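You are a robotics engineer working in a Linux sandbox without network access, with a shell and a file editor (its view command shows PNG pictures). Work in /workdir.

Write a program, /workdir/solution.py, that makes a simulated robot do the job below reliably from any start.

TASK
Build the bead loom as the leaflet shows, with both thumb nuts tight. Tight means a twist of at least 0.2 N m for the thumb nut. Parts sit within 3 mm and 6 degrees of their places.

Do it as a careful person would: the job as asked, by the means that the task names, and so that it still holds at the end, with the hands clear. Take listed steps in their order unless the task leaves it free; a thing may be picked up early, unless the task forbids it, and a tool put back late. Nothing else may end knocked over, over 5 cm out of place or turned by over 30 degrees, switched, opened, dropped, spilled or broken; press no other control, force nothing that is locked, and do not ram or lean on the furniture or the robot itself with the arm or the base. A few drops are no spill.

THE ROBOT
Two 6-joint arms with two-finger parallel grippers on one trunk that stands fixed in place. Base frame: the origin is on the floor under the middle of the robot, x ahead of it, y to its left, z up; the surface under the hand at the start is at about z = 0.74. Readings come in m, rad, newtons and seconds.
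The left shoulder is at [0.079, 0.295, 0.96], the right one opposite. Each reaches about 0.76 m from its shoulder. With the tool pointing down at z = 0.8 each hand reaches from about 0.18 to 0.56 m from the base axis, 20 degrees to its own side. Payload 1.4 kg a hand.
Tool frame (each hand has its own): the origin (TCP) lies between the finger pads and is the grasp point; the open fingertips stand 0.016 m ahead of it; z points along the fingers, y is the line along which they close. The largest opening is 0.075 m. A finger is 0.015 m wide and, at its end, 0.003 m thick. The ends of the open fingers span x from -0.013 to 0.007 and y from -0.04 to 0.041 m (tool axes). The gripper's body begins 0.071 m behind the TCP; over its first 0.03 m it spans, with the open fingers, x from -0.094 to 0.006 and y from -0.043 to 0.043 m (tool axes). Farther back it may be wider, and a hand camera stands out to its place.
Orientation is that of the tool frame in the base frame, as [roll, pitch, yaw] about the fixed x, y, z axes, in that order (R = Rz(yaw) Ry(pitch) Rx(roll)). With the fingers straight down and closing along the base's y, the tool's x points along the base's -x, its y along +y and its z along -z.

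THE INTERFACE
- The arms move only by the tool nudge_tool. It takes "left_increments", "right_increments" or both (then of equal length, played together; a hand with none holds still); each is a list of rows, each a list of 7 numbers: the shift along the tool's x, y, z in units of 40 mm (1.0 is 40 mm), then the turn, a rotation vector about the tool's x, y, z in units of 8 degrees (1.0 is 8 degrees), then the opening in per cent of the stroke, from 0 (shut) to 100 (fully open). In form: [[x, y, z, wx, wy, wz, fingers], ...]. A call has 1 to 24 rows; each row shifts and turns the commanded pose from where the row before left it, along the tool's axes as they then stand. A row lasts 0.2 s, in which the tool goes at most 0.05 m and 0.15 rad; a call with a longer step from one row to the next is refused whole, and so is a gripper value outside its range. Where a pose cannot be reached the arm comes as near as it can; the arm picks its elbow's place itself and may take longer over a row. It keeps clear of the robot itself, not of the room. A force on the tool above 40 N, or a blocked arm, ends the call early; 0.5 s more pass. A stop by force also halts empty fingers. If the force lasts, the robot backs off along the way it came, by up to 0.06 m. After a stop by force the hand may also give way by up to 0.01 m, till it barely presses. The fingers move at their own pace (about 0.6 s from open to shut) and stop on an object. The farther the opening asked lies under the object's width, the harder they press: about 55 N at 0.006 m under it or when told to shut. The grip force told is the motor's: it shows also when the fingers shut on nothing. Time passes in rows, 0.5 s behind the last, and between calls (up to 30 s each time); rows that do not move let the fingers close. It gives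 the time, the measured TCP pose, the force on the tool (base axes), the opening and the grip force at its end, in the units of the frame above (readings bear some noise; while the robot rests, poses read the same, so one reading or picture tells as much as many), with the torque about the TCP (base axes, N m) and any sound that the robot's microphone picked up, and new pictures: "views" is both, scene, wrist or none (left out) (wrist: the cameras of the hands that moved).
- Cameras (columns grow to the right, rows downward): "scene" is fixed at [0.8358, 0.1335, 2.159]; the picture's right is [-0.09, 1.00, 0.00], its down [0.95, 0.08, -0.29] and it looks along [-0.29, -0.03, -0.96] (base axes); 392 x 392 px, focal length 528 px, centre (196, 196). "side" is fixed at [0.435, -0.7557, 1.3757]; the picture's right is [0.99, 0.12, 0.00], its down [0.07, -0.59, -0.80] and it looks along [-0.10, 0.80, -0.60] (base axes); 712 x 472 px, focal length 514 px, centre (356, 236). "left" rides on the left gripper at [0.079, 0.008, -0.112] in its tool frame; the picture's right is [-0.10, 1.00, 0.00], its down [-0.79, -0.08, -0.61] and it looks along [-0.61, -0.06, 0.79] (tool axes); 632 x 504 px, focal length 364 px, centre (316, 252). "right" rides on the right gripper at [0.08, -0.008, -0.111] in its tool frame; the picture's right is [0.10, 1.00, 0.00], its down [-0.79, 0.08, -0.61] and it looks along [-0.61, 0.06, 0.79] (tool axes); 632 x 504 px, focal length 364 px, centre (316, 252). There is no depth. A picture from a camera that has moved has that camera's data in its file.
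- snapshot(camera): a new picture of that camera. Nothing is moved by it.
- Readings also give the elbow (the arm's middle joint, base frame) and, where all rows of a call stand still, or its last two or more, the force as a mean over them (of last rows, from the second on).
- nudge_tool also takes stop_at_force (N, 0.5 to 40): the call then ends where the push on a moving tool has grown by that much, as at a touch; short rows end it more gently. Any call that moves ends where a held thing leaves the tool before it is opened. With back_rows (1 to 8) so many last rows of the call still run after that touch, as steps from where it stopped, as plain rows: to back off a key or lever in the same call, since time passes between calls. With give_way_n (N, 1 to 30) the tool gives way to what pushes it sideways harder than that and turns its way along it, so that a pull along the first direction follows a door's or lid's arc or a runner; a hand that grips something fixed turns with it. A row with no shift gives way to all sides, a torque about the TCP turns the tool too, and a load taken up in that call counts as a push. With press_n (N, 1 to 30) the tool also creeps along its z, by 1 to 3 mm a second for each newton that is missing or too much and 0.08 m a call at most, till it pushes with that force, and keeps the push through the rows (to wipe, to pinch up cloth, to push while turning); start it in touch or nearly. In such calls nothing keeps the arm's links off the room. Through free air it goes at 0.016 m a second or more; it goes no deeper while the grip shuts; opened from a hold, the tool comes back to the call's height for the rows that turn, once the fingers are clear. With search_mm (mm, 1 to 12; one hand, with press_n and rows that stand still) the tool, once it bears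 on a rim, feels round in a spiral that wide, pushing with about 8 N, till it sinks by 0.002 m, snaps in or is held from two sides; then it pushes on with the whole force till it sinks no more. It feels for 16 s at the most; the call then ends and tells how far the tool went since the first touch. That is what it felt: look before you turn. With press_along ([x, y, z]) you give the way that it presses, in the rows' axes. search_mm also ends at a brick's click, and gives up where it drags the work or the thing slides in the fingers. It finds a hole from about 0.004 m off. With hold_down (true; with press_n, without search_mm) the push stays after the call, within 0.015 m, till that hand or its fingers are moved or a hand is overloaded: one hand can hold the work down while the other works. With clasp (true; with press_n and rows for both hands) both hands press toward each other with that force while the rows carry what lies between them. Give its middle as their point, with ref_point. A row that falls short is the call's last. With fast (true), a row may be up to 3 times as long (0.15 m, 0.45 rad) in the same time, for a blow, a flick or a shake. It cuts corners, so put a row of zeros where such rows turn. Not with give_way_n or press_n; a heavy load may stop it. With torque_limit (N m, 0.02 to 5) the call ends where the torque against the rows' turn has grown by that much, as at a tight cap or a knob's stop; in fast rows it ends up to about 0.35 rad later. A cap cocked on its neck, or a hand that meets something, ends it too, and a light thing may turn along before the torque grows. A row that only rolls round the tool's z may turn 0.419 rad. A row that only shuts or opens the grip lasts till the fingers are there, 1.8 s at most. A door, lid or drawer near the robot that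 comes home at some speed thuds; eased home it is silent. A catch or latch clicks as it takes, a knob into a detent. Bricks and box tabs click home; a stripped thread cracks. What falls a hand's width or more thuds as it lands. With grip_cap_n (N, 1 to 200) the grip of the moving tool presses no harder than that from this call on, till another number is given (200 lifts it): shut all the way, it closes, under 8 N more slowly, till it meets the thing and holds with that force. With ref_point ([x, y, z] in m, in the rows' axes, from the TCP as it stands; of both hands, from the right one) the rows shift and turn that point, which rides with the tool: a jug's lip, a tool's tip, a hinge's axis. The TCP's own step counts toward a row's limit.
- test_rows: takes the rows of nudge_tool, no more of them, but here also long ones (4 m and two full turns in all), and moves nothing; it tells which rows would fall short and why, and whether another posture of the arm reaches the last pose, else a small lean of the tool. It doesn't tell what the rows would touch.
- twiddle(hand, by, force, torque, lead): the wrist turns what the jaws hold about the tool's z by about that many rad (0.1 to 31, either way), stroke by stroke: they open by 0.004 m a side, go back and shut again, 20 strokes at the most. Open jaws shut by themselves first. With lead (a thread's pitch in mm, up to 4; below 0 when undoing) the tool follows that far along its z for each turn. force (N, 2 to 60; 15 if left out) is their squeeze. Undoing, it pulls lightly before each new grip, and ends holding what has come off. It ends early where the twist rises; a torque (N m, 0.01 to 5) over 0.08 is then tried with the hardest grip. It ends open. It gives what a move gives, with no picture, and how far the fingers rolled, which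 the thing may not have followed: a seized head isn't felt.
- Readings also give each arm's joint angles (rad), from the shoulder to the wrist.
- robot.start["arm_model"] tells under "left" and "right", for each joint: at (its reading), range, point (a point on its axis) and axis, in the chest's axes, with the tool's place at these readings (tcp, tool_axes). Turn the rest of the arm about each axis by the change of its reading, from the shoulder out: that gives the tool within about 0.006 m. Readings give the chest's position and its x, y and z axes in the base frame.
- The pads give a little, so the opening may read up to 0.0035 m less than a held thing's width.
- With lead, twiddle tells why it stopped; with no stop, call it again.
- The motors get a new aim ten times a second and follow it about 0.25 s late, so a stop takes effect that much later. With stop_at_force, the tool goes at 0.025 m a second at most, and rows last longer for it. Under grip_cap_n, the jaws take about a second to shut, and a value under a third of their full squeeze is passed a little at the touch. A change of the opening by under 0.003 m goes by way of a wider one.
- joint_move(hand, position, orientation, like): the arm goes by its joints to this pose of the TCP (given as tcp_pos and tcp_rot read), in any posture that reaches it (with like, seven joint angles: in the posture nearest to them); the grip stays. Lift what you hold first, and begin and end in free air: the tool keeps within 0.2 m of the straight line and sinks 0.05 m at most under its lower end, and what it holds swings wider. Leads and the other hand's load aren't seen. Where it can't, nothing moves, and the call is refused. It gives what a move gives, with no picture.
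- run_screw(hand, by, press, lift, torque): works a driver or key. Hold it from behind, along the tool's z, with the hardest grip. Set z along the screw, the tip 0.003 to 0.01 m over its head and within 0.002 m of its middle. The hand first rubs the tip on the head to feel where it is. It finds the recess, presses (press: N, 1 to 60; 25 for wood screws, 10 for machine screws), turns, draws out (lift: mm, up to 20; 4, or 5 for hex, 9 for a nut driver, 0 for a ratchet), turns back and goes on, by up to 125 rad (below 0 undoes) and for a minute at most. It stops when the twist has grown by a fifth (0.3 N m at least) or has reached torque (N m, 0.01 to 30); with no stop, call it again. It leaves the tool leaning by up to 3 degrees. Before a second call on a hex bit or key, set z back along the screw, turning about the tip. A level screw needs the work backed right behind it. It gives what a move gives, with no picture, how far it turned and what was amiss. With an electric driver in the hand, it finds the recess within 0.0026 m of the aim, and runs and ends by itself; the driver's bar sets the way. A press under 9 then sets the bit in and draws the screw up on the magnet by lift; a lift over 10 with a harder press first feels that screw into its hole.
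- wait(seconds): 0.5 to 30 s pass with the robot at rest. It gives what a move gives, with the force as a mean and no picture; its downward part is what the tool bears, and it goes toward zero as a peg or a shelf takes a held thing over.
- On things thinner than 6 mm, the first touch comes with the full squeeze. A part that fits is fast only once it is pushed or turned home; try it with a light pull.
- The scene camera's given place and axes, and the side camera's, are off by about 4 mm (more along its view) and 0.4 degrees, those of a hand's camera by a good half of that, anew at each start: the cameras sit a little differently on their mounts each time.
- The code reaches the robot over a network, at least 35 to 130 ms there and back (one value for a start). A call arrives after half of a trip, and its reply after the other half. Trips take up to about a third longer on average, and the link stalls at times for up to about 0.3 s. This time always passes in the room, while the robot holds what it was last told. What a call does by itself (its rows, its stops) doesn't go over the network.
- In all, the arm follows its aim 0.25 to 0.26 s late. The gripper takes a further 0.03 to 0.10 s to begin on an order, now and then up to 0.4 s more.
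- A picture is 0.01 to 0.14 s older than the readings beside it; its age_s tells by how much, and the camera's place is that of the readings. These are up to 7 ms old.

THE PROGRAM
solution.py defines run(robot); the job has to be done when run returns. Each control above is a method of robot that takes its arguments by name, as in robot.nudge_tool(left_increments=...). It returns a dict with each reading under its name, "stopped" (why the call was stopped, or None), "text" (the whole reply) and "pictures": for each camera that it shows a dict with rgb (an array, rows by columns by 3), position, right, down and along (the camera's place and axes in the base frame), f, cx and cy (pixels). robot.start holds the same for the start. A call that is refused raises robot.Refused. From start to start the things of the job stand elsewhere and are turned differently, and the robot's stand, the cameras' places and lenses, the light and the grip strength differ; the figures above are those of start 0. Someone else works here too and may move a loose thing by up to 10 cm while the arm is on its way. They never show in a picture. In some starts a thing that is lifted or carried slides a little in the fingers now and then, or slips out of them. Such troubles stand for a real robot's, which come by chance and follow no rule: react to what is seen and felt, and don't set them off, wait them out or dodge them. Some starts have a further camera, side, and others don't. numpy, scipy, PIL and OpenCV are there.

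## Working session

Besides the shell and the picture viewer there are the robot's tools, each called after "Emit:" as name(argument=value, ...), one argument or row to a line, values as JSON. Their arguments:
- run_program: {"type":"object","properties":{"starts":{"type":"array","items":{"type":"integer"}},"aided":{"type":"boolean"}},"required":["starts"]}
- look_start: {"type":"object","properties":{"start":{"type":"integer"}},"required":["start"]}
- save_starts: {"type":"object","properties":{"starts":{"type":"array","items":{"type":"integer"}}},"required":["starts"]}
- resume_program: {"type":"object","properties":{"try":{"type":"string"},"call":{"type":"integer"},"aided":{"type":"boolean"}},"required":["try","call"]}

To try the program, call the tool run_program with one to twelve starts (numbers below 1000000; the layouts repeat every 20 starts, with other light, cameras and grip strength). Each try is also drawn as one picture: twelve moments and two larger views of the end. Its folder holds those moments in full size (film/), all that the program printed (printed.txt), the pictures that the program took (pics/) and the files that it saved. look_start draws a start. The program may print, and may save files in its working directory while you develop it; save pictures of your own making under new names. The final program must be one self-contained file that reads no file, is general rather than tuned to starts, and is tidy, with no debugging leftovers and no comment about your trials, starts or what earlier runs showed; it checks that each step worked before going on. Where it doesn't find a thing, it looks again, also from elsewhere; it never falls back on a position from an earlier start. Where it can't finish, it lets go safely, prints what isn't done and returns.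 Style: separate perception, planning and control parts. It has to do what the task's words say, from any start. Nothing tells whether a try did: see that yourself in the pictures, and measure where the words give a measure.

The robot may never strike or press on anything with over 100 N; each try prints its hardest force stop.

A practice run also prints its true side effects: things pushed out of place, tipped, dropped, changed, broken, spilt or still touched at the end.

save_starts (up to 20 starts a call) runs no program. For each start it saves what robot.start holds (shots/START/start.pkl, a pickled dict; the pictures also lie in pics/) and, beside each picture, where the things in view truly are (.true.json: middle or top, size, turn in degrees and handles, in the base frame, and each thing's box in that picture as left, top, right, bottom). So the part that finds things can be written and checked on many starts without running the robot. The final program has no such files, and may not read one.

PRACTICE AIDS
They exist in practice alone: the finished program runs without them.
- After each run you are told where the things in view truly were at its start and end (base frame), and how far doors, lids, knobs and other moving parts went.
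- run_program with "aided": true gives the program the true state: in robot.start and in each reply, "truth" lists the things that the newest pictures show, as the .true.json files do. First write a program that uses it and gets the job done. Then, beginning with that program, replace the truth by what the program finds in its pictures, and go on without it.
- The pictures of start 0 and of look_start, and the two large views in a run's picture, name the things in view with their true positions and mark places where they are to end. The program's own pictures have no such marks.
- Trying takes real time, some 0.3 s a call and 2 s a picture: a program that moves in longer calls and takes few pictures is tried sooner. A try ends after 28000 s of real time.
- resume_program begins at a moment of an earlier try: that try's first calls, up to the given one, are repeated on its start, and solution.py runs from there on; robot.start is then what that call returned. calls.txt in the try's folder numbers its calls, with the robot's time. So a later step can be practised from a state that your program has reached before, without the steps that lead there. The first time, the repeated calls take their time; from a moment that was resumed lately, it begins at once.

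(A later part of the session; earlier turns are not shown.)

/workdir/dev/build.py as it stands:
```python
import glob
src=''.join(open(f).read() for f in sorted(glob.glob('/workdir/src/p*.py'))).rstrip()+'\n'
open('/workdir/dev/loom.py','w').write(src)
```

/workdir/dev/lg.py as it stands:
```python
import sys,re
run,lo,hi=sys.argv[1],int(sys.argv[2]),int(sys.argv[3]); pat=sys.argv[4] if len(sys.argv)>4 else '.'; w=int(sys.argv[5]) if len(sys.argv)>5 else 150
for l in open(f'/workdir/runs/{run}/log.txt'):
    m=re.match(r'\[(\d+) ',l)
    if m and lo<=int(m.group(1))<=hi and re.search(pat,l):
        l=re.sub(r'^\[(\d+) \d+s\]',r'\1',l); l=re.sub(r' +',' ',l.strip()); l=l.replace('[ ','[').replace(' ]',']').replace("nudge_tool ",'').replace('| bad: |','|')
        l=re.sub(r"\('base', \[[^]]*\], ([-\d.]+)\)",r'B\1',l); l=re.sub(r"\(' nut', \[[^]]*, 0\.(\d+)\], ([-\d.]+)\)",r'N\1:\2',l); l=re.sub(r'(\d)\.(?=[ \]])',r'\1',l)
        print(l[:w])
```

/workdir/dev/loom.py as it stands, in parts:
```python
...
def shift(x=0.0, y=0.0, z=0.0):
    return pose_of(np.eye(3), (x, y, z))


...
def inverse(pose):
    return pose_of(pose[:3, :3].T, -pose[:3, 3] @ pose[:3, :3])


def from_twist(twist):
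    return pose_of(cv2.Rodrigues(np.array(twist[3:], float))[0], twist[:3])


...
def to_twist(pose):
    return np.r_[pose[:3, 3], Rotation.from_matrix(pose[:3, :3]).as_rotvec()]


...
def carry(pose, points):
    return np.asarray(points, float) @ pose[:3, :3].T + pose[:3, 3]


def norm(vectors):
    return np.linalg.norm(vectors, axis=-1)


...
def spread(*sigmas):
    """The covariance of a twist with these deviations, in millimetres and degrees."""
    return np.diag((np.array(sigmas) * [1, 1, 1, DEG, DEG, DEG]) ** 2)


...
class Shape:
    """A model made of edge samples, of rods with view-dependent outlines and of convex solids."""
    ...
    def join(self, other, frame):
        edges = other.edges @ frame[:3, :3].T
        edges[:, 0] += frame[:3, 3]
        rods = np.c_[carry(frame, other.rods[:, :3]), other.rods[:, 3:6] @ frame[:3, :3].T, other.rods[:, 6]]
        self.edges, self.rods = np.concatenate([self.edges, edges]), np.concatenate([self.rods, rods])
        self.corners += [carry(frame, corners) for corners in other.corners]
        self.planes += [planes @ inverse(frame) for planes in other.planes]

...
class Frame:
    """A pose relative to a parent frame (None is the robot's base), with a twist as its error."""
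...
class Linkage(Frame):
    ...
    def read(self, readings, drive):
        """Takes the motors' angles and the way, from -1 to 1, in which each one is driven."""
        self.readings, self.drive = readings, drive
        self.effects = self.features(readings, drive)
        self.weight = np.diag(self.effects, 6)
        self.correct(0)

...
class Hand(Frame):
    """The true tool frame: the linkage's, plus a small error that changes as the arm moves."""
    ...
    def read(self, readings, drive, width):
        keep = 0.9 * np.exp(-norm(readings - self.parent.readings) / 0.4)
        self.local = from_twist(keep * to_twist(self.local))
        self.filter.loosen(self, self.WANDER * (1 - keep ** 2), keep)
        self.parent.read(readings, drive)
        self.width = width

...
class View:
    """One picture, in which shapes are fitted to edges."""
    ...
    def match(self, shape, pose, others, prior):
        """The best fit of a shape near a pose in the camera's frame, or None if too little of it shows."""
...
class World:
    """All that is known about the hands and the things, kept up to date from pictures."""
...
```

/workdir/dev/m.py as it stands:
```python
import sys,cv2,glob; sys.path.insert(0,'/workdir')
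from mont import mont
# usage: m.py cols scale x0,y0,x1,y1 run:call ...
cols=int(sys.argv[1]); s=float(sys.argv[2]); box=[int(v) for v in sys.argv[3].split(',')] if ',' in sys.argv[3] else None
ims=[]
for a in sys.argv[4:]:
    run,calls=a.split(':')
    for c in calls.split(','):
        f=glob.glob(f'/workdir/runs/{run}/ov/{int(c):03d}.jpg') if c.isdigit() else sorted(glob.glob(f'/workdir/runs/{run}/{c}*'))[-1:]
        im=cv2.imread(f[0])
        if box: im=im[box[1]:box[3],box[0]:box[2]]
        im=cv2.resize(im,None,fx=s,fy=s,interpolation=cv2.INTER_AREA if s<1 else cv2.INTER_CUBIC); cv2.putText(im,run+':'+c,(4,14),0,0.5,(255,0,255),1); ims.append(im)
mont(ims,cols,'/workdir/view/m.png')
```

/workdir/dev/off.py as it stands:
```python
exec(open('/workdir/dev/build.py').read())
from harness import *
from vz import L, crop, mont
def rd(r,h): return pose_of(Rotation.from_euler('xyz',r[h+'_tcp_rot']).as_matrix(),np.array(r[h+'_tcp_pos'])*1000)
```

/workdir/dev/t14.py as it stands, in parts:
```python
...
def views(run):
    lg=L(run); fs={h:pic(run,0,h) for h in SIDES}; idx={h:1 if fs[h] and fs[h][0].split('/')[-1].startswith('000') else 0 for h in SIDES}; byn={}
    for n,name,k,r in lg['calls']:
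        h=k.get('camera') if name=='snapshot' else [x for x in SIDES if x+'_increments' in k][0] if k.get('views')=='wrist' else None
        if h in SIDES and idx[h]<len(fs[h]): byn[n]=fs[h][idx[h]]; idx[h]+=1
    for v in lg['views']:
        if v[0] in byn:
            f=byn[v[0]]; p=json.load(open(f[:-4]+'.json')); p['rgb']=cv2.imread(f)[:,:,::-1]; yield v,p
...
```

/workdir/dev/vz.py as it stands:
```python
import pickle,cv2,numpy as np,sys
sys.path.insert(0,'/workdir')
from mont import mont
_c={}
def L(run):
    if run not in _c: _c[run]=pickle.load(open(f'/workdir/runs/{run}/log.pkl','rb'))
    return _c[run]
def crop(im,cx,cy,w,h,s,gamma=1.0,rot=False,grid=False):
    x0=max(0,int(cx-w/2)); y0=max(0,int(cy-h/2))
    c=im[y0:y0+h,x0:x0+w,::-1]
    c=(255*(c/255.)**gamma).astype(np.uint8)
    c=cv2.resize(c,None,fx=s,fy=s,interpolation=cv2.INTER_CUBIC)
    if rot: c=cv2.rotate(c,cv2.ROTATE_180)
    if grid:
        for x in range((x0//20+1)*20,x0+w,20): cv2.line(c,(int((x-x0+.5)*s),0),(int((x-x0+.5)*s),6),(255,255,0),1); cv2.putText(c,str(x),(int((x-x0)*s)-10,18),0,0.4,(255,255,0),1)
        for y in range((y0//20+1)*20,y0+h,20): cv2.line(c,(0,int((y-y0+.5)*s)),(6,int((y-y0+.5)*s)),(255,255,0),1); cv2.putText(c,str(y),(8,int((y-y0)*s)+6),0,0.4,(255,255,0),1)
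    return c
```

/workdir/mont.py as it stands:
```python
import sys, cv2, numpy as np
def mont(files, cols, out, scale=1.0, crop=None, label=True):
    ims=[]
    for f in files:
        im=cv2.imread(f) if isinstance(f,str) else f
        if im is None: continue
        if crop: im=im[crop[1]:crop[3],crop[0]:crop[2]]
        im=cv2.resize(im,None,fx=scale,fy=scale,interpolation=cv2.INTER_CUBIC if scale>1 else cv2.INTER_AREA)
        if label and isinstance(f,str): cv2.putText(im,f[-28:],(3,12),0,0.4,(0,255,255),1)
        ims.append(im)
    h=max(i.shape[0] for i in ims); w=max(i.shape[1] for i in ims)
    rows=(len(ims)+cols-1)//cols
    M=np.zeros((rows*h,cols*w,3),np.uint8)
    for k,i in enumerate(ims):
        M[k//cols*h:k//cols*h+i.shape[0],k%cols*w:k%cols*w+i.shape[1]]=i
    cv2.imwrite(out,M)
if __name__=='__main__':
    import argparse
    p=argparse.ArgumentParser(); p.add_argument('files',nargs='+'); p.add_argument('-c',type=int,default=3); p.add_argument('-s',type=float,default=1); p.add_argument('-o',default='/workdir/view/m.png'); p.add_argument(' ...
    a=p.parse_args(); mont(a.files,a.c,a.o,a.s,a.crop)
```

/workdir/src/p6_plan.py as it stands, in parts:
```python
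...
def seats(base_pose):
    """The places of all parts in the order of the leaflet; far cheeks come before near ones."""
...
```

```bash
cd /workdir/dev; cat > t42.py <<'E'
from off import *
run,lo,hi=sys.argv[1],int(sys.argv[2]),int(sys.argv[3]); lg=L(run); np.set_printoptions(precision=0)
w=World()
for n,h,fn,q0,c0,cm,q,wd in lg['moves']:
    if lo<=n<=hi:
        lk=w.hands[h].parent; lk.read(q,np.zeros(6))
        c=[c for c in lg['calls'] if c[0]==n][0][3]; ja=np.delete(np.array(c[h+'_joint angles'] if h+'_joint angles' in c else c.get(h+'_joint_angles')),2)
        print(n,fn[:6],len(cm),'lastway',np.sign(cm[-2]-cm[-4]).astype(int) if len(cm)>3 else '','moved',(q-q0)*1000,'lag',(cm[-1]-q)*1000,'F',np.array(c[h+'_wrist_force']), 'W',lk.weight[1:4].round(1).tolist() if n==lo else '')
print([c[0] for c in lg['calls'] if c[1]=='joint_move' and lo-10<=c[0]<=hi])
E
python t42.py 025_start105 120 152
```

```text
120 travel 22 lastway [ 1  1  1 -1  1  1] moved [-1092.   282.  -319.    -1.  -691. -1159.] lag [ -0.  10.   2. -32.  -4.  -5.] F [-5. -2.  0.] W [13.5, 5.9, 1.0]
121 settle 7 lastway [ 1  1  1 -1  1  1] moved [   3.   34.   77. -104.   -4.   -5.] lag [  7.  26. -13.  -4.  15.   9.] F [-1.  0.  1.] W 
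122 settle 7 lastway [ 1  1  1 -1  1  1] moved [ -2. -10.  -7.   2.  -3.  -5.] lag [ 6. 35. -4. -4. 15. 14.] F [1. 1. 1.] W 
123 glide 5 lastway [-1  1  1 -1 -1  1] moved [ -2.  26.  15. -27.  -1.  -1.] lag [ 1. 28. -4. -7.  2.  3.] F [1. 0. 5.] W 
124 glide 2 lastway  moved [ -4. -18. -12.   3.  -7.   4.] lag [ -5. -21. -18.  11.  -6.   9.] F [ 5.  2. -0.] W 
125 relax 2 lastway  moved [ 1. -8. 10. -8.  2.  0.] lag [ -1.   3. -19.   9.  -0.   1.] F [-4. -1. -1.] W 
126 grip 2 lastway  moved [ 0.  4. -8.  5. -1. -2.] lag [ -1.  -0. -12.   5.   1.   2.] F [-1.  0.  1.] W 
127 relax 2 lastway  moved [  1.  -5. -24.   2.   1.   1.] lag [-1.  1. 15. -1.  1. -0.] F [3. 1. 1.] W 
128 recove 2 lastway  moved [-0. 11.  2. 14. -0.  0.] lag [ -1. -10.  12. -15.   1.  -0.] F [ 4.  0. -0.] W 
129 glide 7 lastway [-1 -1 -1  1 -1 -1] moved [  1. -57. -82. 122.   0.   0.] lag [ -1. -44.   7.   6.   1.   1.] F [ 1.  0. -2.] W 
131 travel 3 lastway  moved [ -0.  65. -29.  -1.   2.  -2.] lag [ -0.  19. -15.   7.   2.   1.] F [-5. -1.  1.] W 
132 settle 7 lastway [ 1  1  1 -1  1  1] moved [  5.  23.  79. -74.  10.   4.] lag [  5.  19.   5. -19.  10.   8.] F [-6. -1.  1.] W 
133 settle 7 lastway [ 1  1  1 -1  1  1] moved [ -0. -21.  61. -35.  -2.  -4.] lag [  6.  26. -34.   1.  10.  10.] F [-7. -1.  1.] W 
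134 settle 7 lastway [ 1  1  1 -1  1  1] moved [  0.  18. -42.   9.  -3.  -1.] lag [ 5.  3. 13. -9. 10. 11.] F [-7. -2.  1.] W 
135 settle 7 lastway [ 1  1  1 -1  1  1] moved [  0. -26.  34.  -4.   1.   5.] lag [  5.  23. -10.  -7.  10.   7.] F [-1.  0.  1.] W 
136 settle 7 lastway [ 1  1  1 -1  1  1] moved [ -3. -10.  -9.  -3.  -6.  -8.] lag [  8.  38. -18.   4.  13.  13.] F [-4. -0.  1.] W 
137 glide 5 lastway [ 1  1  1 -1  1  1] moved [  2.  31.  13. -26.   5.   3.] lag [-0. 24. -6. -5. -3. -0.] F [2. 0. 2.] W 
138 glide 2 lastway  moved [ -5.  -5. -42.   6.  -3.  -1.] lag [ -4. -36.  14.  -3. -12.   1.] F [ 2.  1. -1.] W 
139 relax 2 lastway  moved [ -0. -10.  22. -11.  -1.   1.] lag [ -0.   4. -34.  14.   0.  -1.] F [-4. -1. -0.] W 
140 grip 2 lastway  moved [ 1.  2. -6.  3.  1. -1.] lag [ -1.   1. -28.  11.  -1.  -0.] F [-2.  1. -0.] W 
141 relax 2 lastway  moved [  2.  10. -14.  13.   1.   0.] lag [ -2. -16.   2. -10.  -1.  -0.] F [ 6.  1. -0.] W 
142 recove 2 lastway  moved [-1. -6. -2. -7. -2. -1.] lag [-1. -9.  4. -2.  0.  1.] F [ 5.  1. -0.] W 
143 glide 7 lastway [ 1 -1 -1  1  1  1] moved [  1. -81. -19.  89.  -0.   1.] lag [ -1. -22. -52.  36.   0.  -0.] F [-1. -0. -1.] W 
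145 travel 3 lastway  moved [ -1.  25. -25.  37.  -3.  -0.] lag [ -1. -27.  11. -19.  -1.   1.] F [ 4.  1. -1.] W 
146 settle 7 lastway [ 1  1  1 -1  1  1] moved [  3.  62.  47. -78.   1.   5.] lag [  7.  18.   5. -20.  14.   7.] F [-3. -0.  0.] W 
147 settle 6 lastway [ 1  1  1 -1  1  1] moved [  2. -10.  -6.  -9.   2.  -8.] lag [  5.  27.   7. -12.  11.  13.] F [0. 0. 1.] W 
148 settle 7 lastway [ 1  1  1 -1  1  1] moved [-2. 20. -8.  8.  1.  4.] lag [  7.   8.  21. -22.  10.  11.] F [1. 1. 0.] W 
149 settle 6 lastway [ 1  1  1 -1  1  1] moved [ -0. -15.  28. -24.  -1.   4.] lag [  6.  23. -12.   2.  10.   7.] F [2. 1. 1.] W 
150 settle 7 lastway [ 1  1  1 -1  1  1] moved [ -1.   9. -13.   1.  -6.  -6.] lag [ 8. 12.  2.  3. 15. 12.] F [-6. -1.  1.] W 
151 glide 3 lastway  moved [-1. 11.  5. -8.  9.  5.] lag [  2. -22.  26. -23.   9.   7.] F [ 5.  2. -1.] W 
152 relax 2 lastway  moved [ -0. -12.  29. -18.  -1.   0.] lag [  0.   1. -38.  21.   1.  -0.] F [-0.  0.  0.] W 
[118, 130, 144]
```

```bash
cd /workdir/dev; sed -i "s/'F',np.array(c\[h+'_wrist_force'\]), .*/'lagJ',(cm[-1]-ja)*1000,'ik-J',(q-ja)*1000,'bend %.2f'%(q[2]-.24))/; s/'lastway'.*'moved',(q-q0)\*1000,/'mv',(q-q0)[1:4]*1000,/" t42.py; python t42.py 025_start105 120 152; python - <<'E'
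from off import *
lg=L('025_start105'); c=lg['calls'][121][3]; print({k:v for k,v in c.items() if k.startswith('left')})
E
```

```text
120 travel 22 mv [ 282. -319.   -1.] lag [ -0.  10.   2. -32.  -4.  -5.] lagJ [ -0.  11.   1. -32.  -5.  -5.] ik-J [-0.  1. -1.  1. -1.  0.] bend 0.26
121 settle 7 mv [  34.   77. -104.] lag [  7.  26. -13.  -4.  15.   9.] lagJ [  6.  25. -13.  -4.  15.  11.] ik-J [-1. -1.  0.  0.  1.  2.] bend 0.34
122 settle 7 mv [-10.  -7.   2.] lag [ 6. 35. -4. -4. 15. 14.] lagJ [ 6. 33. -0. -7. 14. 13.] ik-J [-1. -2.  4. -2. -1. -0.] bend 0.33
123 glide 5 mv [ 26.  15. -27.] lag [ 1. 28. -4. -7.  2.  3.] lagJ [ 2. 28. -5. -7.  2.  2.] ik-J [ 1. -1. -1.  0. -1. -1.] bend 0.34
124 glide 2 mv [-18. -12.   3.] lag [ -5. -21. -18.  11.  -6.   9.] lagJ [ -4. -22. -17.  10.  -7.  10.] ik-J [ 0. -1.  2. -1. -1.  1.] bend 0.33
125 relax 2 mv [-8. 10. -8.] lag [ -1.   3. -19.   9.  -0.   1.] lagJ [ -2.   2. -13.   5.   1.   1.] ik-J [-1. -2.  7. -4.  1.  1.] bend 0.34
126 grip 2 mv [ 4. -8.  5.] lag [ -1.  -0. -12.   5.   1.   2.] lagJ [-2. -0. -9.  3.  1.  1.] ik-J [-1. -0.  3. -2. -0. -1.] bend 0.33
127 relax 2 mv [ -5. -24.   2.] lag [-1.  1. 15. -1.  1. -0.] lagJ [-1. -5. 26. -9.  1. -0.] ik-J [-0. -5. 12. -8.  0. -0.] bend 0.31
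128 recove 2 mv [11.  2. 14.] lag [ -1. -10.  12. -15.   1.  -0.] lagJ [ -1.  -7.   5. -10.   1.  -0.] ik-J [-0.  3. -7.  4.  0. -0.] bend 0.31
129 glide 7 mv [-57. -82. 122.] lag [ -1. -44.   7.   6.   1.   1.] lagJ [ -0. -46.   7.   6.   2.   1.] ik-J [ 1. -2. -0.  0.  1.  0.] bend 0.23
131 travel 3 mv [ 65. -29.  -1.] lag [ -0.  19. -15.   7.   2.   1.] lagJ [ -0.  17. -11.   4.   2.   1.] ik-J [-0. -2.  5. -3.  0.  0.] bend 0.21
132 settle 7 mv [ 23.  79. -74.] lag [  5.  19.   5. -19.  10.   8.] lagJ [  5.  21.   2. -17.  11.   6.] ik-J [-0.  2. -3.  1.  1. -1.] bend 0.29
133 settle 7 mv [-21.  61. -35.] lag [  6.  26. -34.   1.  10.  10.] lagJ [  5.  27. -33.   0.   9.   9.] ik-J [-1.  0.  1. -1. -1. -0.] bend 0.35
134 settle 7 mv [ 18. -42.   9.] lag [ 5.  3. 13. -9. 10. 11.] lagJ [ 6.  6.  8. -7. 11. 12.] ik-J [ 1.  3. -5.  2.  1.  0.] bend 0.31
135 settle 7 mv [-26.  34.  -4.] lag [  5.  23. -10.  -7.  10.   7.] lagJ [  5.  25. -14.  -5.   9.   6.] ik-J [-0.  2. -4.  2. -1. -1.] bend 0.34
136 settle 7 mv [-10.  -9.  -3.] lag [  8.  38. -18.   4.  13.  13.] lagJ [  8.  37. -14.   1.  12.  11.] ik-J [ 0. -1.  4. -2. -1. -2.] bend 0.33
137 glide 5 mv [ 31.  13. -26.] lag [-0. 24. -6. -5. -3. -0.] lagJ [-0. 22. -1. -8. -1.  0.] ik-J [-0. -3.  5. -3.  2.  1.] bend 0.34
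138 glide 2 mv [ -5. -42.   6.] lag [ -4. -36.  14.  -3. -12.   1.] lagJ [ -4. -34.  13.  -2. -12.   0.] ik-J [-0.  2. -1.  1.  0. -0.] bend 0.30
139 relax 2 mv [-10.  22. -11.] lag [ -0.   4. -34.  14.   0.  -1.] lagJ [ -0.   1. -28.   9.  -0.  -0.] ik-J [-0. -3.  5. -5. -0.  1.] bend 0.32
140 grip 2 mv [ 2. -6.  3.] lag [ -1.   1. -28.  11.  -1.  -0.] lagJ [ -2.  -0. -24.   7.  -2.  -0.] ik-J [-1. -2.  3. -4. -1.  0.] bend 0.32
141 relax 2 mv [ 10. -14.  13.] lag [ -2. -16.   2. -10.  -1.  -0.] lagJ [ -1. -12.  -8.  -2.  -1.   0.] ik-J [  0.   4. -11.   8.  -0.   0.] bend 0.30
142 recove 2 mv [-6. -2. -7.] lag [-1. -9.  4. -2.  0.  1.] lagJ [ -1. -10.   8.  -4.  -1.   0.] ik-J [-1. -0.  3. -1. -2. -0.] bend 0.30
143 glide 7 mv [-81. -19.  89.] lag [ -1. -22. -52.  36.   0.  -0.] lagJ [ -1. -22. -53.  37.  -2.   0.] ik-J [-0.  0. -2.  1. -2.  0.] bend 0.28
145 travel 3 mv [ 25. -25.  37.] lag [ -1. -27.  11. -19.  -1.   1.] lagJ [ -1. -26.   8. -17.  -1.   1.] ik-J [-0.  1. -3.  2. -0.  1.] bend 0.26
146 settle 7 mv [ 62.  47. -78.] lag [  7.  18.   5. -20.  14.   7.] lagJ [  7.  19.   4. -20.  12.   8.] ik-J [ 0.  1. -1.  0. -1.  1.] bend 0.31
147 settle 6 mv [-10.  -6.  -9.] lag [  5.  27.   7. -12.  11.  13.] lagJ [  5.  24.  12. -15.  11.  13.] ik-J [-0. -4.  5. -3. -1. -0.] bend 0.30
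148 settle 7 mv [20. -8.  8.] lag [  7.   8.  21. -22.  10.  11.] lagJ [  7.   9.  21. -22.  10.  11.] ik-J [ 0.  2. -1.  0.  0. -0.] bend 0.29
149 settle 6 mv [-15.  28. -24.] lag [  6.  23. -12.   2.  10.   7.] lagJ [ 6. 19. -5. -3. 10.  8.] ik-J [-0. -3.  6. -5. -0.  1.] bend 0.32
150 settle 7 mv [  9. -13.   1.] lag [ 8. 12.  2.  3. 15. 12.] lagJ [ 9. 11.  5.  1. 15. 11.] ik-J [ 1. -1.  2. -2. -0. -0.] bend 0.31
151 glide 3 mv [11.  5. -8.] lag [  2. -22.  26. -23.   9.   7.] lagJ [  2. -22.  26. -22.   8.   7.] ik-J [ 0.  0.  0.  1. -0. -1.] bend 0.31
152 relax 2 mv [-12.  29. -18.] lag [  0.   1. -38.  21.   1.  -0.] lagJ [  0.  -3. -28.  16.   2.  -1.] ik-J [-0. -4. 10. -5.  1. -0.] bend 0.34
[118, 130, 144]
{'left_tcp_pos': [0.661, 0.426, 0.78], 'left_tcp_rot': [-3.136, 0.571, 3.005], 'left_wrist_force': [0.9, 0.7, 1.4], 'left_wrist_torque': [-0.01, 0.01, -0.04], 'left_width': 0.0382, 'left_gripper_force': 0.1, 'left_joint angles': [-0.239, 1.319, 0.0, 0.565, 0.721, 1.367, -0.321], 'left_elbow': [0.3254, 0.3638, 1.0249], "left joints allow a turn about the tool's z of": [1.745, -2.443]}
```

```bash
cd /workdir/dev; python - <<'E'
from off import *
lg=L('025_start105')
for c in lg['calls'][119:128]: print(c[0],c[1],c[3]['left_tcp_pos'],c[3]['left_tcp_rot'],c[3]['clock'])
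print(lg['calls'][121][3]['text'][:1500])
E
grep -n -i "drift" /workdir/dev/*.py /workdir/dev/*.md /workdir/dev/*.txt 2>/dev/null | head
```

```text
120 nudge_tool [0.6576, 0.4269, 0.8084] [-3.133, 0.56, 3.02] 277.0
121 nudge_tool [0.6578, 0.4246, 0.7715] [-3.129, 0.555, 3.013] 279.1
122 nudge_tool [0.661, 0.426, 0.78] [-3.136, 0.571, 3.005] 281.5
123 nudge_tool [0.6582, 0.4266, 0.7616] [-3.129, 0.558, 3.01] 283.1
124 nudge_tool [0.6634, 0.429, 0.7763] [-3.131, 0.585, 3.013] 284.4
125 nudge_tool [0.6642, 0.429, 0.7783] [-3.135, 0.59, 3.011] 285.4
126 nudge_tool [0.6645, 0.4289, 0.7784] [-3.135, 0.59, 3.009] 286.6
127 nudge_tool [0.6707, 0.4298, 0.7896] [3.136, 0.615, 3.002] 287.8
128 nudge_tool [0.6653, 0.4285, 0.7811] [-3.135, 0.59, 3.009] 288.9
clock: 281.5
left_tcp_pos: [0.661, 0.426, 0.78]
left_tcp_rot: [-3.136, 0.571, 3.005]
left_wrist_force: [0.9, 0.7, 1.4]
left_wrist_torque: [-0.01, 0.01, -0.04]
left_width: 0.0382
left_gripper_force: 0.1
left_joint angles: [-0.239, 1.319, 0.0, 0.565, 0.721, 1.367, -0.321]
left_elbow: [0.3254, 0.3638, 1.0249]
right_tcp_pos: [0.224, -0.4889, 1.0039]
right_tcp_rot: [3.142, 0.059, 2.341]
right_wrist_force: [0.5, -0.4, 0.5]
right_wrist_torque: [0.0, 0.01, -0.01]
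right_width: 0.0384
right_gripper_force: 0.0
right_joint angles: [-0.85, 0.031, 0.0, 1.689, 1.36, 1.567, -0.049]
right_elbow: [0.079, -0.3206, 1.2226]
left joints allow a turn about the tool's z of: [1.745, -2.443]
chest position: [-0.0003, 0.0, 0.9602]
chest axes: [[1.0, 0.0, 0.0], [0.0, 1.0, 0.0], [0.0, 0.0, 1.0]]
/workdir/dev/loom.py:1497:        """Sets the command anew, since the robot's drifts from it with every call."""
```

```bash
cd /workdir/dev; cat > t43.py <<'E'
from off import *
import glob
rows=[]
for run in sorted(sum((glob.glob('/workdir/runs/'+a+'*') for a in sys.argv[1:]),[])):
    if not os.path.exists(run+'/log.pkl'): continue
    lg=L(run.split('/')[-1]); mv={m[0]:m for m in lg['moves']}; prev=-9
    for l in open(run+'/log.txt'):
        m=re.match(r'\[(\d+) \d+s\] aim \[(.*)\]',l)
        if m and int(m[1]) in mv:
            n=int(m[1]); v=np.array(m[2].split(),float); rows.append((mv[n][6][2]-.24,norm(v[:2]),v[2],n-prev>1)); prev=n
r=np.array(rows)
for a,b in zip([0,.3,.4,.5,.6,.7,.8,1,1.2,1.5],[.3,.4,.5,.6,.7,.8,1,1.2,1.5,3]):
    o=''
    for first in(1,0):
        m=(r[:,0]>=a)&(r[:,0]<b)&(r[:,3]==first)
        if m.sum(): o+=' | n%3d xy %.1f/%.1f z %+.1f±%.1f'%(m.sum(),*np.percentile(r[m,1],[50,90]),r[m,2].mean(),r[m,2].std())
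    print(a,b,o)
E
python t43.py 025; python t43.py 019 020 021 022
```

```text
0 0.3  | n  1 xy 2.5/2.5 z -5.2±0.0 | n  1 xy 2.3/2.3 z -6.0±0.0
0.3 0.4  | n  2 xy 3.5/4.0 z -5.0±0.7 | n  8 xy 1.5/4.2 z -2.6±5.6
0.4 0.5 
0.5 0.6  | n  1 xy 1.4/1.4 z +1.7±0.0 | n  1 xy 1.1/1.1 z -0.1±0.0
0.6 0.7  | n  6 xy 1.4/2.3 z +0.1±2.6 | n  3 xy 0.8/1.0 z -1.1±0.3
0.7 0.8  | n 11 xy 1.2/3.8 z +0.8±1.9 | n 10 xy 1.4/2.7 z -0.5±1.6
0.8 1  | n 29 xy 1.8/3.0 z +1.1±1.9 | n 23 xy 0.9/1.6 z -0.1±1.0
1 1.2  | n 40 xy 1.4/2.3 z +0.2±1.5 | n 27 xy 1.0/1.8 z -0.6±1.1
1.2 1.5  | n 24 xy 1.3/2.4 z -0.5±1.9 | n 20 xy 1.0/1.8 z +0.1±1.4
1.5 3  | n 43 xy 1.2/2.1 z +0.1±1.2 | n 28 xy 1.1/2.3 z -0.5±1.1
0 0.3  | n  1 xy 13.7/13.7 z -7.1±0.0
0.3 0.4 
0.4 0.5  | n  2 xy 2.9/4.1 z -2.8±5.3
0.5 0.6  | n  4 xy 1.9/4.6 z +1.4±5.0 | n  3 xy 1.2/1.6 z +1.5±1.1
0.6 0.7  | n 11 xy 1.7/3.3 z +3.2±2.6 | n 18 xy 2.7/7.8 z +0.4±4.0
0.7 0.8  | n 23 xy 1.6/3.1 z +2.3±2.5 | n 30 xy 1.6/3.3 z -0.3±2.6
0.8 1  | n 44 xy 2.0/3.3 z +1.9±2.1 | n 53 xy 1.3/2.5 z +0.3±1.8
1 1.2  | n 43 xy 1.5/3.5 z +1.2±1.5 | n 38 xy 1.4/1.8 z +0.2±1.4
1.2 1.5  | n 53 xy 1.6/2.9 z -0.2±1.8 | n 50 xy 1.0/2.2 z -0.5±1.0
1.5 3  | n 69 xy 1.4/2.6 z -1.2±1.5 | n 53 xy 1.2/2.4 z -1.1±1.1
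```

```bash
cd /workdir; python dev/lg.py 025_start108 126 148 . 130; python dev/m.py 3 0.55 - 025_start105:74,75,79 025_start108:130,131,141
```

```text
128 see r bar 0.95/84 | hand [-0.1 0.1 -0.2]
128 in hand [-1.1 0.2 -0.6 0.4 -0.1 -0.2] 20.60
131 see r base 0.25/227 bar 0.84/84 | bad: cheek 0.26/257 cheek 0.34/150 cheek 0.24/127 bar 0.48/107 | hand [0.5 0.9 1.2]
131 LOST base [522.9 37.2 740.7]
131 TROUBLE the base is not where it was
137 see l | bad: rest 0.41/56 rolle 0.46/42 | hand [-0.6 -0.2 -0.5]
137 found base [522.1 32.8 740] 90.84
141 see r base 0.24/231 bar 0.84/83 | bad: cheek 0.17/272 cheek 0.17/140 cheek 0.28/93 bar 0.37/103 | hand [-0.6 2.1 1.9]
141 LOST base [522 31.9 740.1]
141 TROUBLE the base is not where it was
148 see l | hand [-0.4 0.1 -0.3]
148 found base [521.3 33.8 740] 91.00Traceback (most recent call last):
  File "/workdir/dev/m.py", line 10, in <module>
    im=cv2.imread(f[0])
                  ~^^^
IndexError: list index out of range
```

View /workdir/view/m.png

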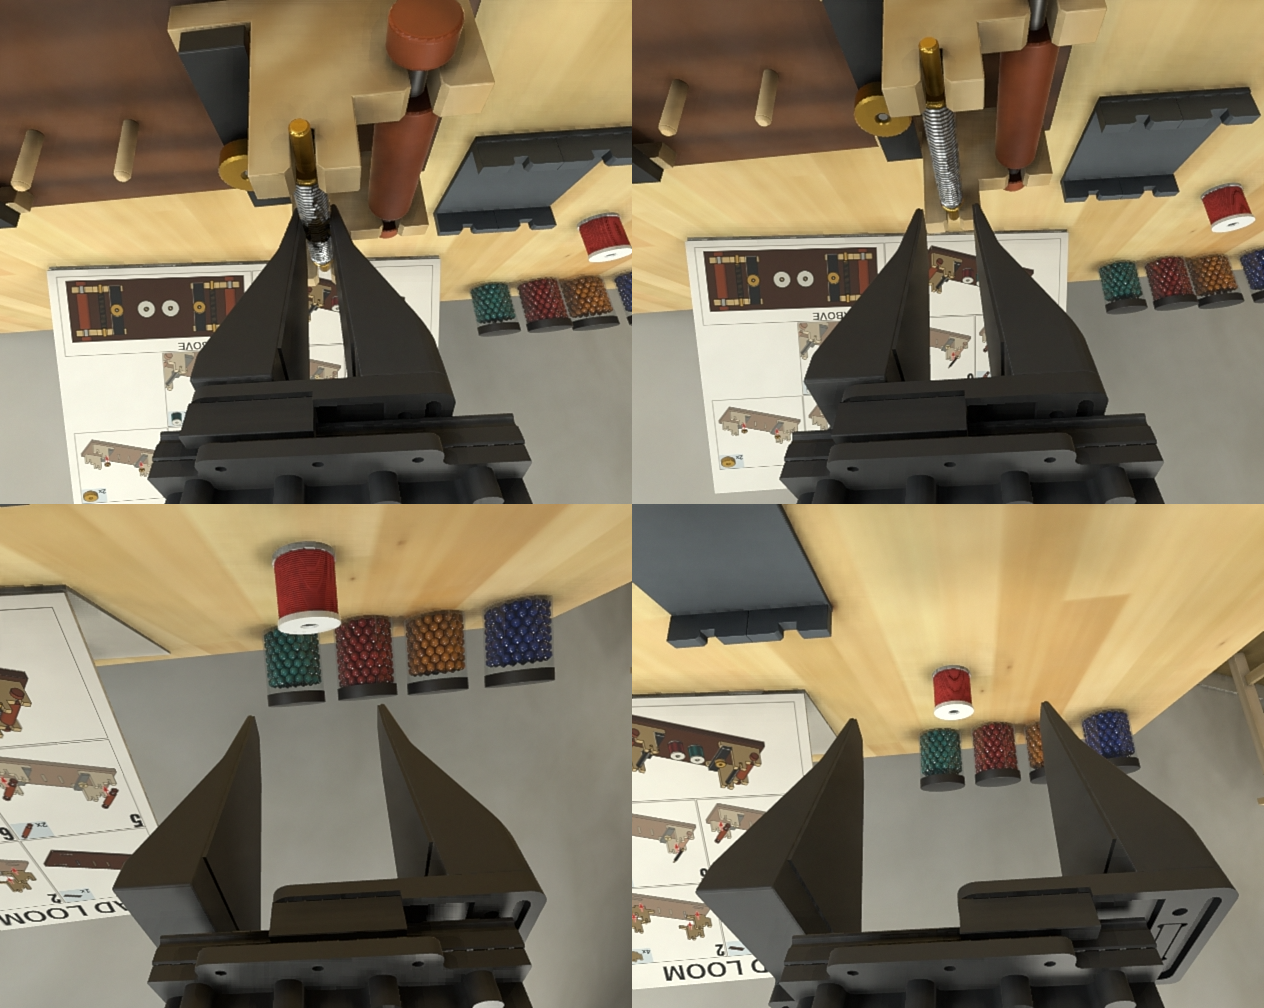

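```bash
cd /workdir; python dev/m.py 3 0.55 - 025_start105:74,75,79 025_start108:128,131,141; python dev/lg.py 025_start108 118 128 . 130;  python dev/lg.py 025_start108 148 160 . 130
```

```text
118 see l base 0.91/151 bar 0.67/124 | hand [-0.4 -0.1 0.1]
118 seated [0.4 -0.5 -0.1 0.2 -0.2 -0.1]
118 done 4
118 plan bar right 0.95 8 22
122 see r bar 0.98/127 | hand [2.1 -0.5 1.3]
123 see r bar 0.98/127 | hand [0 0.4 -0]
123 aim [1.6 0.1 1.5] 0.49
124 see r bar 0.97/127 | hand [0.1 0.2 -0.1]
124 aim [0.8 0.1 -0] 0.12
125 see r bar 0.96/127 | hand [0.2 -0 0.2]
125 at grasp [0.9 0.1 0.6] [0.9 0.1 0.6]
128 see r bar 0.95/84 | hand [-0.1 0.1 -0.2]
128 in hand [-1.1 0.2 -0.6 0.4 -0.1 -0.2] 20.60
148 see l | hand [-0.4 0.1 -0.3]
148 found base [521.3 33.8 740] 91.00
151 see r bar 0.91/83 | hand [0.7 -1.6 0.2]
154 found bar [380.7 -101.7 740] 30.00
155 see r bar 0.96/127 | hand [-0.5 -0.4 -0]
155 done 5
155 plan bar right 1.19 8 22
157 see r bar 0.94/114 | hand [0.5 -1.2 0.7]
158 see r bar 0.96/127 | hand [-0.1 -0.3 0.2]
158 aim [1.2 1.1 0.8] 0.29
159 see r bar 0.96/127 | hand [-0.1 -0.1 0]
159 aim [-0.6 -0.7 0.1] 0.30
160 see r bar 0.95/127 | hand [-0.1 0 0]
160 at grasp [0.3 -0.4 0.6] [0.3 -0.4 0.6]
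```

View /workdir/view/m.png

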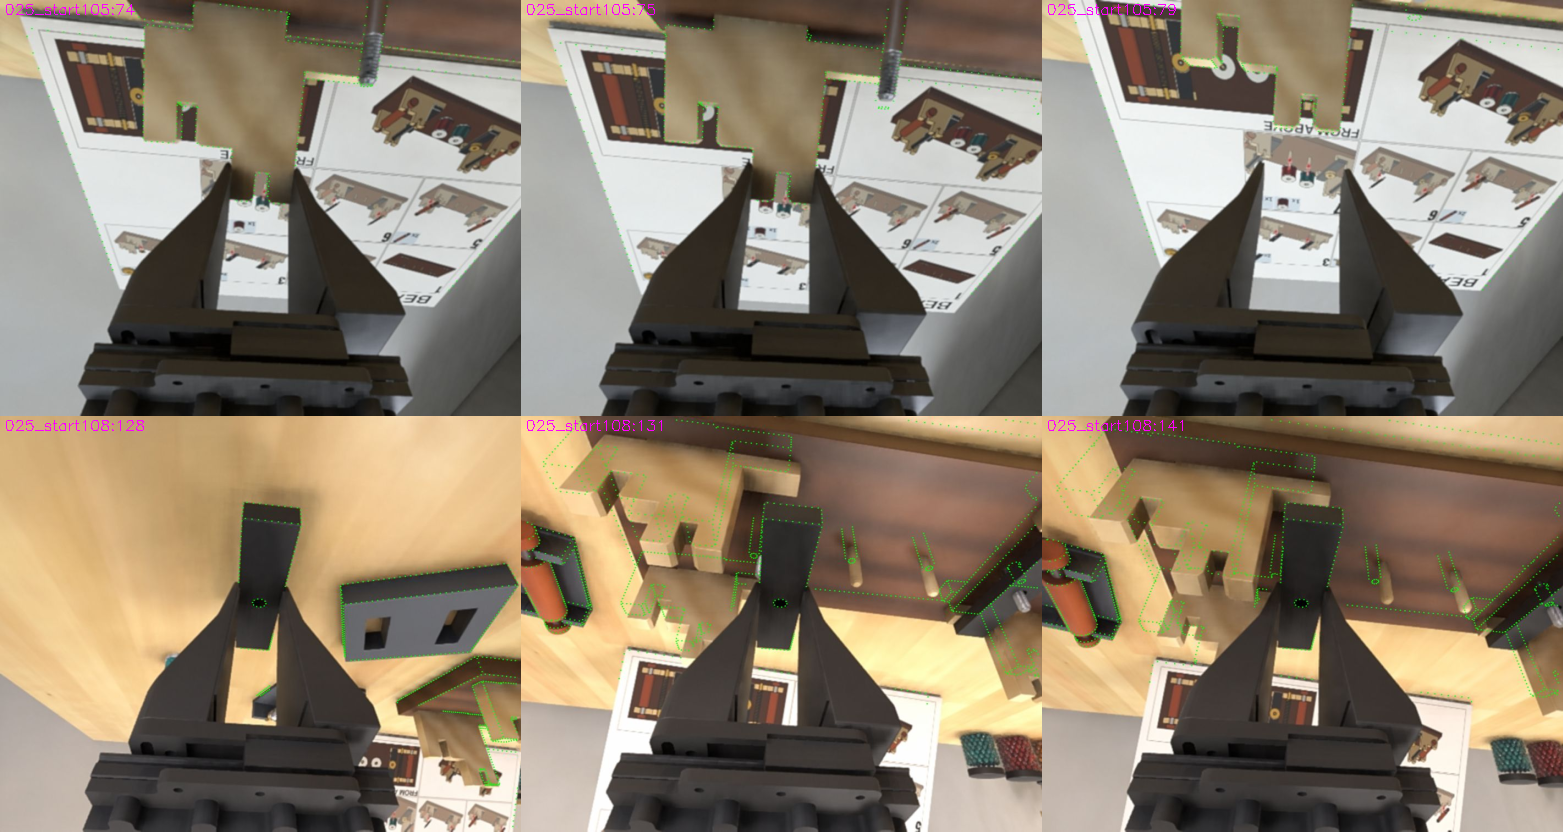

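```bash
cd /workdir; python dev/lg.py 025_start108 10 178 'see r|found|seated|plan| at ' 150
```

```text
13 see r | hand [-4.1 6.1 -9.9]
13 found teal spool [545.4 -393.7 740] 0.00
14 see r | hand [1.1 0.1 0.7]
15 see r | hand [0.6 0.3 1.7]
16 see r | hand [-2.8 2.1 -1.3]
17 see r | hand [-1.5 -3.6 -1]
19 see r | hand [-1.9 -1 -0.4]
19 found bar [390.5 -342 740] 5.79
20 see r | hand [-0.5 0.2 -0.3]
20 plan cheek left 1.46 8 30
26 at grasp [1.3 -1.9 4.4] [0.2 -1.6 -0.9]
34 at [-0.2 -0.1 7.5 -0.2 -0.1 -0]
35 at [-0 0.1 0.3 -0.2 -0.1 -0]
38 seated [0.1 -0.1 0.1 -0.4 -0.1 -0.1]
38 plan cheek left 2.60 8 30
43 at grasp [-0.6 -1.1 0.1] [-0.6 -1.1 0.1]
52 at [0.3 -0.5 12.2 -0.2 0 0.1]
53 at [0 0.6 8.2 0.4 0 0.1]
54 at [-0.1 0.3 0.5 0.1 0 -0.1]
57 seated [0.1 -0.1 0.1 -0.6 0 -0.2]
57 plan cheek right 4.68 8 30
61 see r stand - cheek 0.85/139 | hand [0.7 2 -0.9]
62 see r stand - cheek 0.85/189 | hand [-0.7 0.4 1]
63 see r stand 0.87/44 cheek 0.88/173 | hand [0.2 -0.8 -0.2]
63 at grasp [0.6 0.2 0.4] [0.6 0.2 0.4]
66 see r cheek 0.83/182 | hand [-0.6 1.4 0.2]
69 see r base 0.78/64 cheek 0.87/160 | hand [0.1 0.6 -0.2]
70 see r base 0.91/49 cheek 0.88/157 | hand [0.2 -1.1 -0.2]
71 see r base 0.93/50 cheek 0.87/157 | hand [-0.1 0 -0.6]
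72 see r base 0.92/47 cheek 0.86/158 | hand [0.1 -0.2 -0.2]
73 see r base 0.92/47 cheek 0.89/158 | hand [0.1 0.1 -0]
74 see r base 0.92/52 cheek 0.88/148 | hand [-0.6 -0.4 -0.3]
74 at [0 0.4 9 0.1 0 -0.1]
75 see r base 0.83/73 cheek 0.84/146 | hand [0.4 0.2 0.1]
75 at [0 0.5 0.3 0.1 -0 -0]
78 see r base - cheek 0.83/127 | hand [-0.1 0.9 -0.5]
78 seated [0.1 0.1 -0 1.4 0.1 0.2]
78 plan cheek left 2.21 8 30
85 at grasp [-0.4 0.4 -0.4] [-0.4 0.4 -0.4]
94 at [-0.3 -0.4 8 -0.1 0.1 0.1]
95 at [-0.3 -0.4 0.2 -0.3 0.1 0.1]
98 seated [-0 0 0 0 -0 0]
98 plan bar left 0.59 8 22
104 at grasp [-0.4 0.1 -0.1] [-0.4 0.1 -0.1]
113 at [-0.6 -0.8 17.8 -0 0.1 0]
114 at [-0.5 -0.9 8.3 -0.1 -0.1 0]
115 at [0.8 -0.8 0.6 -0.3 -0.1 -0]
118 seated [0.4 -0.5 -0.1 0.2 -0.2 -0.1]
118 plan bar right 0.95 8 22
122 see r bar 0.98/127 | hand [2.1 -0.5 1.3]
123 see r bar 0.98/127 | hand [0 0.4 -0]
124 see r bar 0.97/127 | hand [0.1 0.2 -0.1]
125 see r bar 0.96/127 | hand [0.2 -0 0.2]
125 at grasp [0.9 0.1 0.6] [0.9 0.1 0.6]
128 see r bar 0.95/84 | hand [-0.1 0.1 -0.2]
131 see r base 0.25/227 bar 0.84/84 | bad: cheek 0.26/257 cheek 0.34/150 cheek 0.24/127 bar 0.48/107 | hand [0.5 0.9 1.2]
137 found base [522.1 32.8 740] 90.84
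141 see r base 0.24/231 bar 0.84/83 | bad: cheek 0.17/272 cheek 0.17/140 cheek 0.28/93 bar 0.37/103 | hand [-0.6 2.1 1.9]
148 found base [521.3 33.8 740] 91.00
151 see r bar 0.91/83 | hand [0.7 -1.6 0.2]
154 found bar [380.7 -101.7 740] 30.00
155 see r bar 0.96/127 | hand [-0.5 -0.4 -0]
155 plan bar right 1.19 8 22
157 see r bar 0.94/114 | hand [0.5 -1.2 0.7]
158 see r bar 0.96/127 | hand [-0.1 -0.3 0.2]
159 see r bar 0.96/127 | hand [-0.1 -0.1 0]
160 see r bar 0.95/127 | hand [-0.1 0 0]
160 at grasp [0.3 -0.4 0.6] [0.3 -0.4 0.6]
163 see r bar 0.90/88 | hand [0 0.1 -0]
165 see r base 0.83/134 bar 0.89/88 | hand [-1.6 -1.4 -0.5]
166 see r base 0.85/115 bar 0.82/88 | hand [0.1 1.3 -0.5]
167 see r base 0.85/112 bar 0.83/88 | hand [-0.4 -0.2 -0.2]
168 see r base 0.85/108 bar 0.80/88 | hand [-0.6 -0.6 -0.1]
168 at [0.4 -0.7 16.9 0 -0.2 0]
169 see r base 0.85/138 bar 0.76/83 | hand [-0 0.3 -0.4]
169 at [0.8 -0.6 8.3 0.1 -0.2 0]
170 see r base 0.82/158 bar 0.70/87 | hand [0.1 0.1 0.3]
170 at [-0.7 -0.7 0.8 0 0.5 -0]
173 see r base 0.91/139 bar 0.69/112 | hand [-0.4 -0.4 -0.3]
173 seated [-0.3 -0.5 -0.2 0.4 0.2 -0.1]
173 plan nut left 0.05 8 26
```

```bash
cd /workdir/dev; cat t14.py | head -30; python t42.py 025_start108 129 131; python t42.py 025_start108 139 141; python t42.py 025_start108 164 166; python - <<'E'
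from off import *
np.set_printoptions(precision=3)
lg=L('025_start108')
for v in lg['views']:
    if v[0] in (128,131,141,165,166): print(v[0],v[2],v[3].round(1),v[4][:3,3].round(1))
for c in lg['calls']:
    if c[0] in (131,141,165): print(c[0],c[3]['right_wrist_force'],c[3]['right_wrist_torque'],c[3]['right_joint angles'],c[3]['clock'],len(c[2]['right_increments']),np.array(c[2]['right_increments'][-4:]).round(2))
E
```

```text
from off import *
import glob,collections
def pic(run,n,h,off=0):
    f=glob.glob(f'/workdir/runs/{run}/pics/*_{h}.png'); return sorted(f)
def views(run):
    lg=L(run); fs={h:pic(run,0,h) for h in SIDES}; idx={h:1 if fs[h] and fs[h][0].split('/')[-1].startswith('000') else 0 for h in SIDES}; byn={}
    for n,name,k,r in lg['calls']:
        h=k.get('camera') if name=='snapshot' else [x for x in SIDES if x+'_increments' in k][0] if k.get('views')=='wrist' else None
        if h in SIDES and idx[h]<len(fs[h]): byn[n]=fs[h][idx[h]]; idx[h]+=1
    for v in lg['views']:
        if v[0] in byn:
            f=byn[v[0]]; p=json.load(open(f[:-4]+'.json')); p['rgb']=cv2.imread(f)[:,:,::-1]; yield v,p
if __name__=='__main__':
  res=collections.defaultdict(list)
  for run in ['015_start4','015_start7','015_start12','015_start14','015_start16']:
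    for (n,h,q,d,H,C,bs),p in views(run):
        if n>320 or run.endswith('4') and 226<n<400: continue
        w=World(); hand=w.hands[h]; hand.width=40
        for k,M in bs: w.add(KINDS[k]).put_on_table(M)
        cam=Frame(w.filter,None,C,np.zeros((6,6))); v=None
        for b in w.bodies:
            P=inverse(C)@b.pose; dist=norm(P[:3,3])
            if b.kind.name in('nut','bar','teal spool','red spool') and abs(b.pose[2,3]-740)<1 and dist<230:
                v=v or View(p,cam); sol=w.solids(v,b.pose,b.kind,[b])+[pl@inverse(inverse(C)@H@shift(y=s*20)) for s in(1,-1) for pl in Hand.FINGERS[s].planes]
                m=v.match(b.kind.shape,P,sol,spread(4,4,4,.1,.1,1))
                if m and m.count>60: res[b.kind.name[-5:]].append((unit(P[:3,3])@P[:3,:3]@m.twist[:3],m.score))
  for k,x in res.items(): x=np.array(x); print(k,len(x),'ray %.1f +- %.1f score %.2f'%(x[:,0].mean(),x[:,0].std(),x[:,1].mean()))
131 travel 31 mv [  733. -1576.   883.] lag [  1.  -1. -13. -20.   4.   7.] lagJ [  0.   0. -16. -18.   5.   8.] ik-J [-1.  1. -2.  2.  1.  1.] bend 0.39
[119, 129]
139 travel 20 mv [-854.  779.  199.] lag [ -5. -17.  17.   5.   2.  13.] lagJ [ -7. -17.  18.   6.  -0.  10.] ik-J [-1.  0.  0.  1. -2. -3.] bend 1.46
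141 travel 22 mv [1022. -860. -328.] lag [ -1.  16. -18. -14.  -1.   1.] lagJ [ -1.  17. -21. -12.   0.   2.] ik-J [ 0.  1. -3.  2.  1.  1.] bend 0.56
[129]
165 travel 24 mv [  462. -1077.   683.] lag [  1.  23.   1. -13.   3.   8.] lagJ [  1.  24.   0. -13.   2.   7.] ik-J [ 0.  0. -1. -0. -1. -1.] bend 0.83
166 settle 7 mv [-10.  84. -77.] lag [ -7. -35.  15. -20. -10. -10.] lagJ [ -9. -36.  17. -21. -10. -10.] ik-J [-1. -1.  2. -2. -0.  0.] bend 0.92
[156, 164]
128 [-0.127  0.402  2.209  0.249  1.501 -0.279] [-0.1 -1.  -1.   0.7 -0.   0.1] [ 380.9 -343.5  782.4]
131 [0.542 1.135 0.632 1.135 1.741 0.411] [ 0.2 -0.  -0.9 -1.   0.3  0.5] [514.4 -29.  837.5]
141 [0.536 1.071 0.803 1.035 1.746 0.423] [-0.1  0.9 -1.  -1.  -0.   0.1] [509.4 -35.3 824.1]
165 [0.553 0.934 1.072 0.731 1.826 0.404] [ 0.1  1.   0.  -1.   0.2  0.6] [526.7 -34.3 834.4]
166 [0.526 0.924 1.156 0.654 1.808 0.38 ] [-1.  -1.   1.  -1.  -0.8 -0.8] [526.6 -45.8 817.7]
131 [-2.0, -1.8, 0.1] [0.0, 0.04, 0.03] [0.543, 1.134, 0.0, 0.634, 1.133, 1.74, 0.41] 308.2 7 [[ 0.02  0.06  0.66 -0.05  0.05 -0.04  0.  ]
 [ 0.05  0.07  0.48 -0.   -0.    0.    0.  ]
 [-0.12  0.05 -0.02 -0.12 -0.26  0.05  0.  ]
 [-0.    0.    0.    0.    0.    0.    0.  ]]
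141 [-1.5, -0.5, -0.5] [-0.03, 0.04, -0.02] [0.536, 1.07, 0.0, 0.806, 1.033, 1.745, 0.422] 337.5 4 [[ 0.07 -0.05  0.23 -0.08 -0.01 -0.03  0.  ]
 [ 0.15  0.02  0.46 -0.   -0.    0.    0.  ]
 [ 0.38 -0.01  0.84  0.1   0.22 -0.04  0.  ]
 [ 0.   -0.    0.    0.    0.    0.    0.  ]]
165 [0.4, -0.1, 0.8] [-0.07, 0.02, 0.01] [0.553, 0.934, 0.0, 1.073, 0.731, 1.827, 0.405] 393.1 24 [[ 0.33  0.07  0.57 -0.07  0.04 -0.08  0.  ]
 [ 0.22  0.03  0.43 -0.   -0.    0.    0.  ]
 [ 0.22  0.03  0.43 -0.   -0.    0.    0.  ]
 [ 0.   -0.    0.    0.    0.    0.    0.  ]]
```

```bash
cd /workdir/dev; cat > t44.py <<'E'
from t14 import *
np.set_printoptions(precision=1)
run=sys.argv[1]; want=[int(a) for a in sys.argv[2:]]
for (n,h,q,d,H,C,bs,wd),p in views(run):
    if n not in want: continue
    w=World(); cam=Frame(w.filter,None,C,np.zeros((6,6))); v=View(p,cam)
    B=[M for k,M in bs if k=='base']
    if not B: B=[last]
    last=B=B[0]; sh=Shape(4.0); sh.join(BASE.shape,SAME)
    for k,M in bs:
        if k=='cheek' and abs((inverse(B)@M)[2,3]-16.8)<2 and abs((inverse(B)@M)[1,3])<50: sh.join(CHEEK.shape,inverse(B)@M)
    if not any(k=='base' for k,M in bs):
        for s in seats(B)[:4]: sh.join(CHEEK.shape,s.local)
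    sol=[pl@inverse(inverse(C)@H@shift(y=s*wd/2)) for s in(1,-1) for pl in Hand.FINGERS[s].planes]
    P=inverse(C)@B
    for sp in (spread(8,8,8,2,2,2),spread(2,2,2,.5,.5,.5),spread(1,1,1,.3,.3,.3)):
        m=v.match(sh,P,sol,sp); P=P@from_twist(m.twist)
    Ct=B@inverse(P); e=Ct@inverse(C)
    print(n,'age',p.get('age_s'),'score %.2f/%d'%(m.score,m.count),'cam moved',(Ct-C)[:3,3],'rot',to_twist(e)[3:]/DEG,'tcp',carry(e,H[:3,3])-H[:3,3])
E
python t44.py 025_start108 115 118 131 141 165 166 167 168 173; cat ../runs/025_start108/pics/$(ls ../runs/025_start108/pics | grep right.json | sed -n 20p)
```

```text
115 age 0.019 score 0.77/623 cam moved [-0.  -0.1 -0. ] rot [0. 0. 0.] tcp [-0.  -0.1 -0.1]
118 age 0.042 score 0.78/704 cam moved [ 0.   0.1 -0. ] rot [-0.  0. -0.] tcp [ 0.   0.1 -0.1]
131 age 0.046 score 0.72/878 cam moved [-6.1 -1.9 -6.7] rot [-2.1  0.8  0.7] tcp [-7.4 -3.6 -8.7]
141 age 0.018 score 0.68/830 cam moved [-7.4 -4.9 -3.6] rot [-1.5  0.9 -0.7] tcp [-8.6 -8.4 -5.6]
165 age 0.013 score 0.72/690 cam moved [0.1 0.  0.2] rot [-0.  0.  0.] tcp [0.  0.  0.1]
166 age 0.026 score 0.69/610 cam moved [0.  0.  0.3] rot [-0.   0.1  0. ] tcp [-0.1  0.1  0.1]
167 age 0.042 score 0.69/600 cam moved [ 0.1 -0.   0.2] rot [-0.   0.1  0. ] tcp [0. 0. 0.]
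168 age 0.035 score 0.70/544 cam moved [ 0.1 -0.1  0.1] rot [0.  0.1 0. ] tcp [ 0.1 -0.  -0. ]
173 age 0.03 score 0.74/620 cam moved [-0.  -0.1  0.1] rot [ 0.  0. -0.] tcp [-0.1 -0.1  0. ]
{"position": [0.4313, -0.0931, 0.8379], "right": [-0.0701, 0.9779, -0.1971], "down": [-0.2076, 0.179, 0.9617], "along": [0.9757, 0.1083, 0.1905], "f": 364.0, "cx": 316.0, "cy": 252.0, "age_s": 0.033}
```

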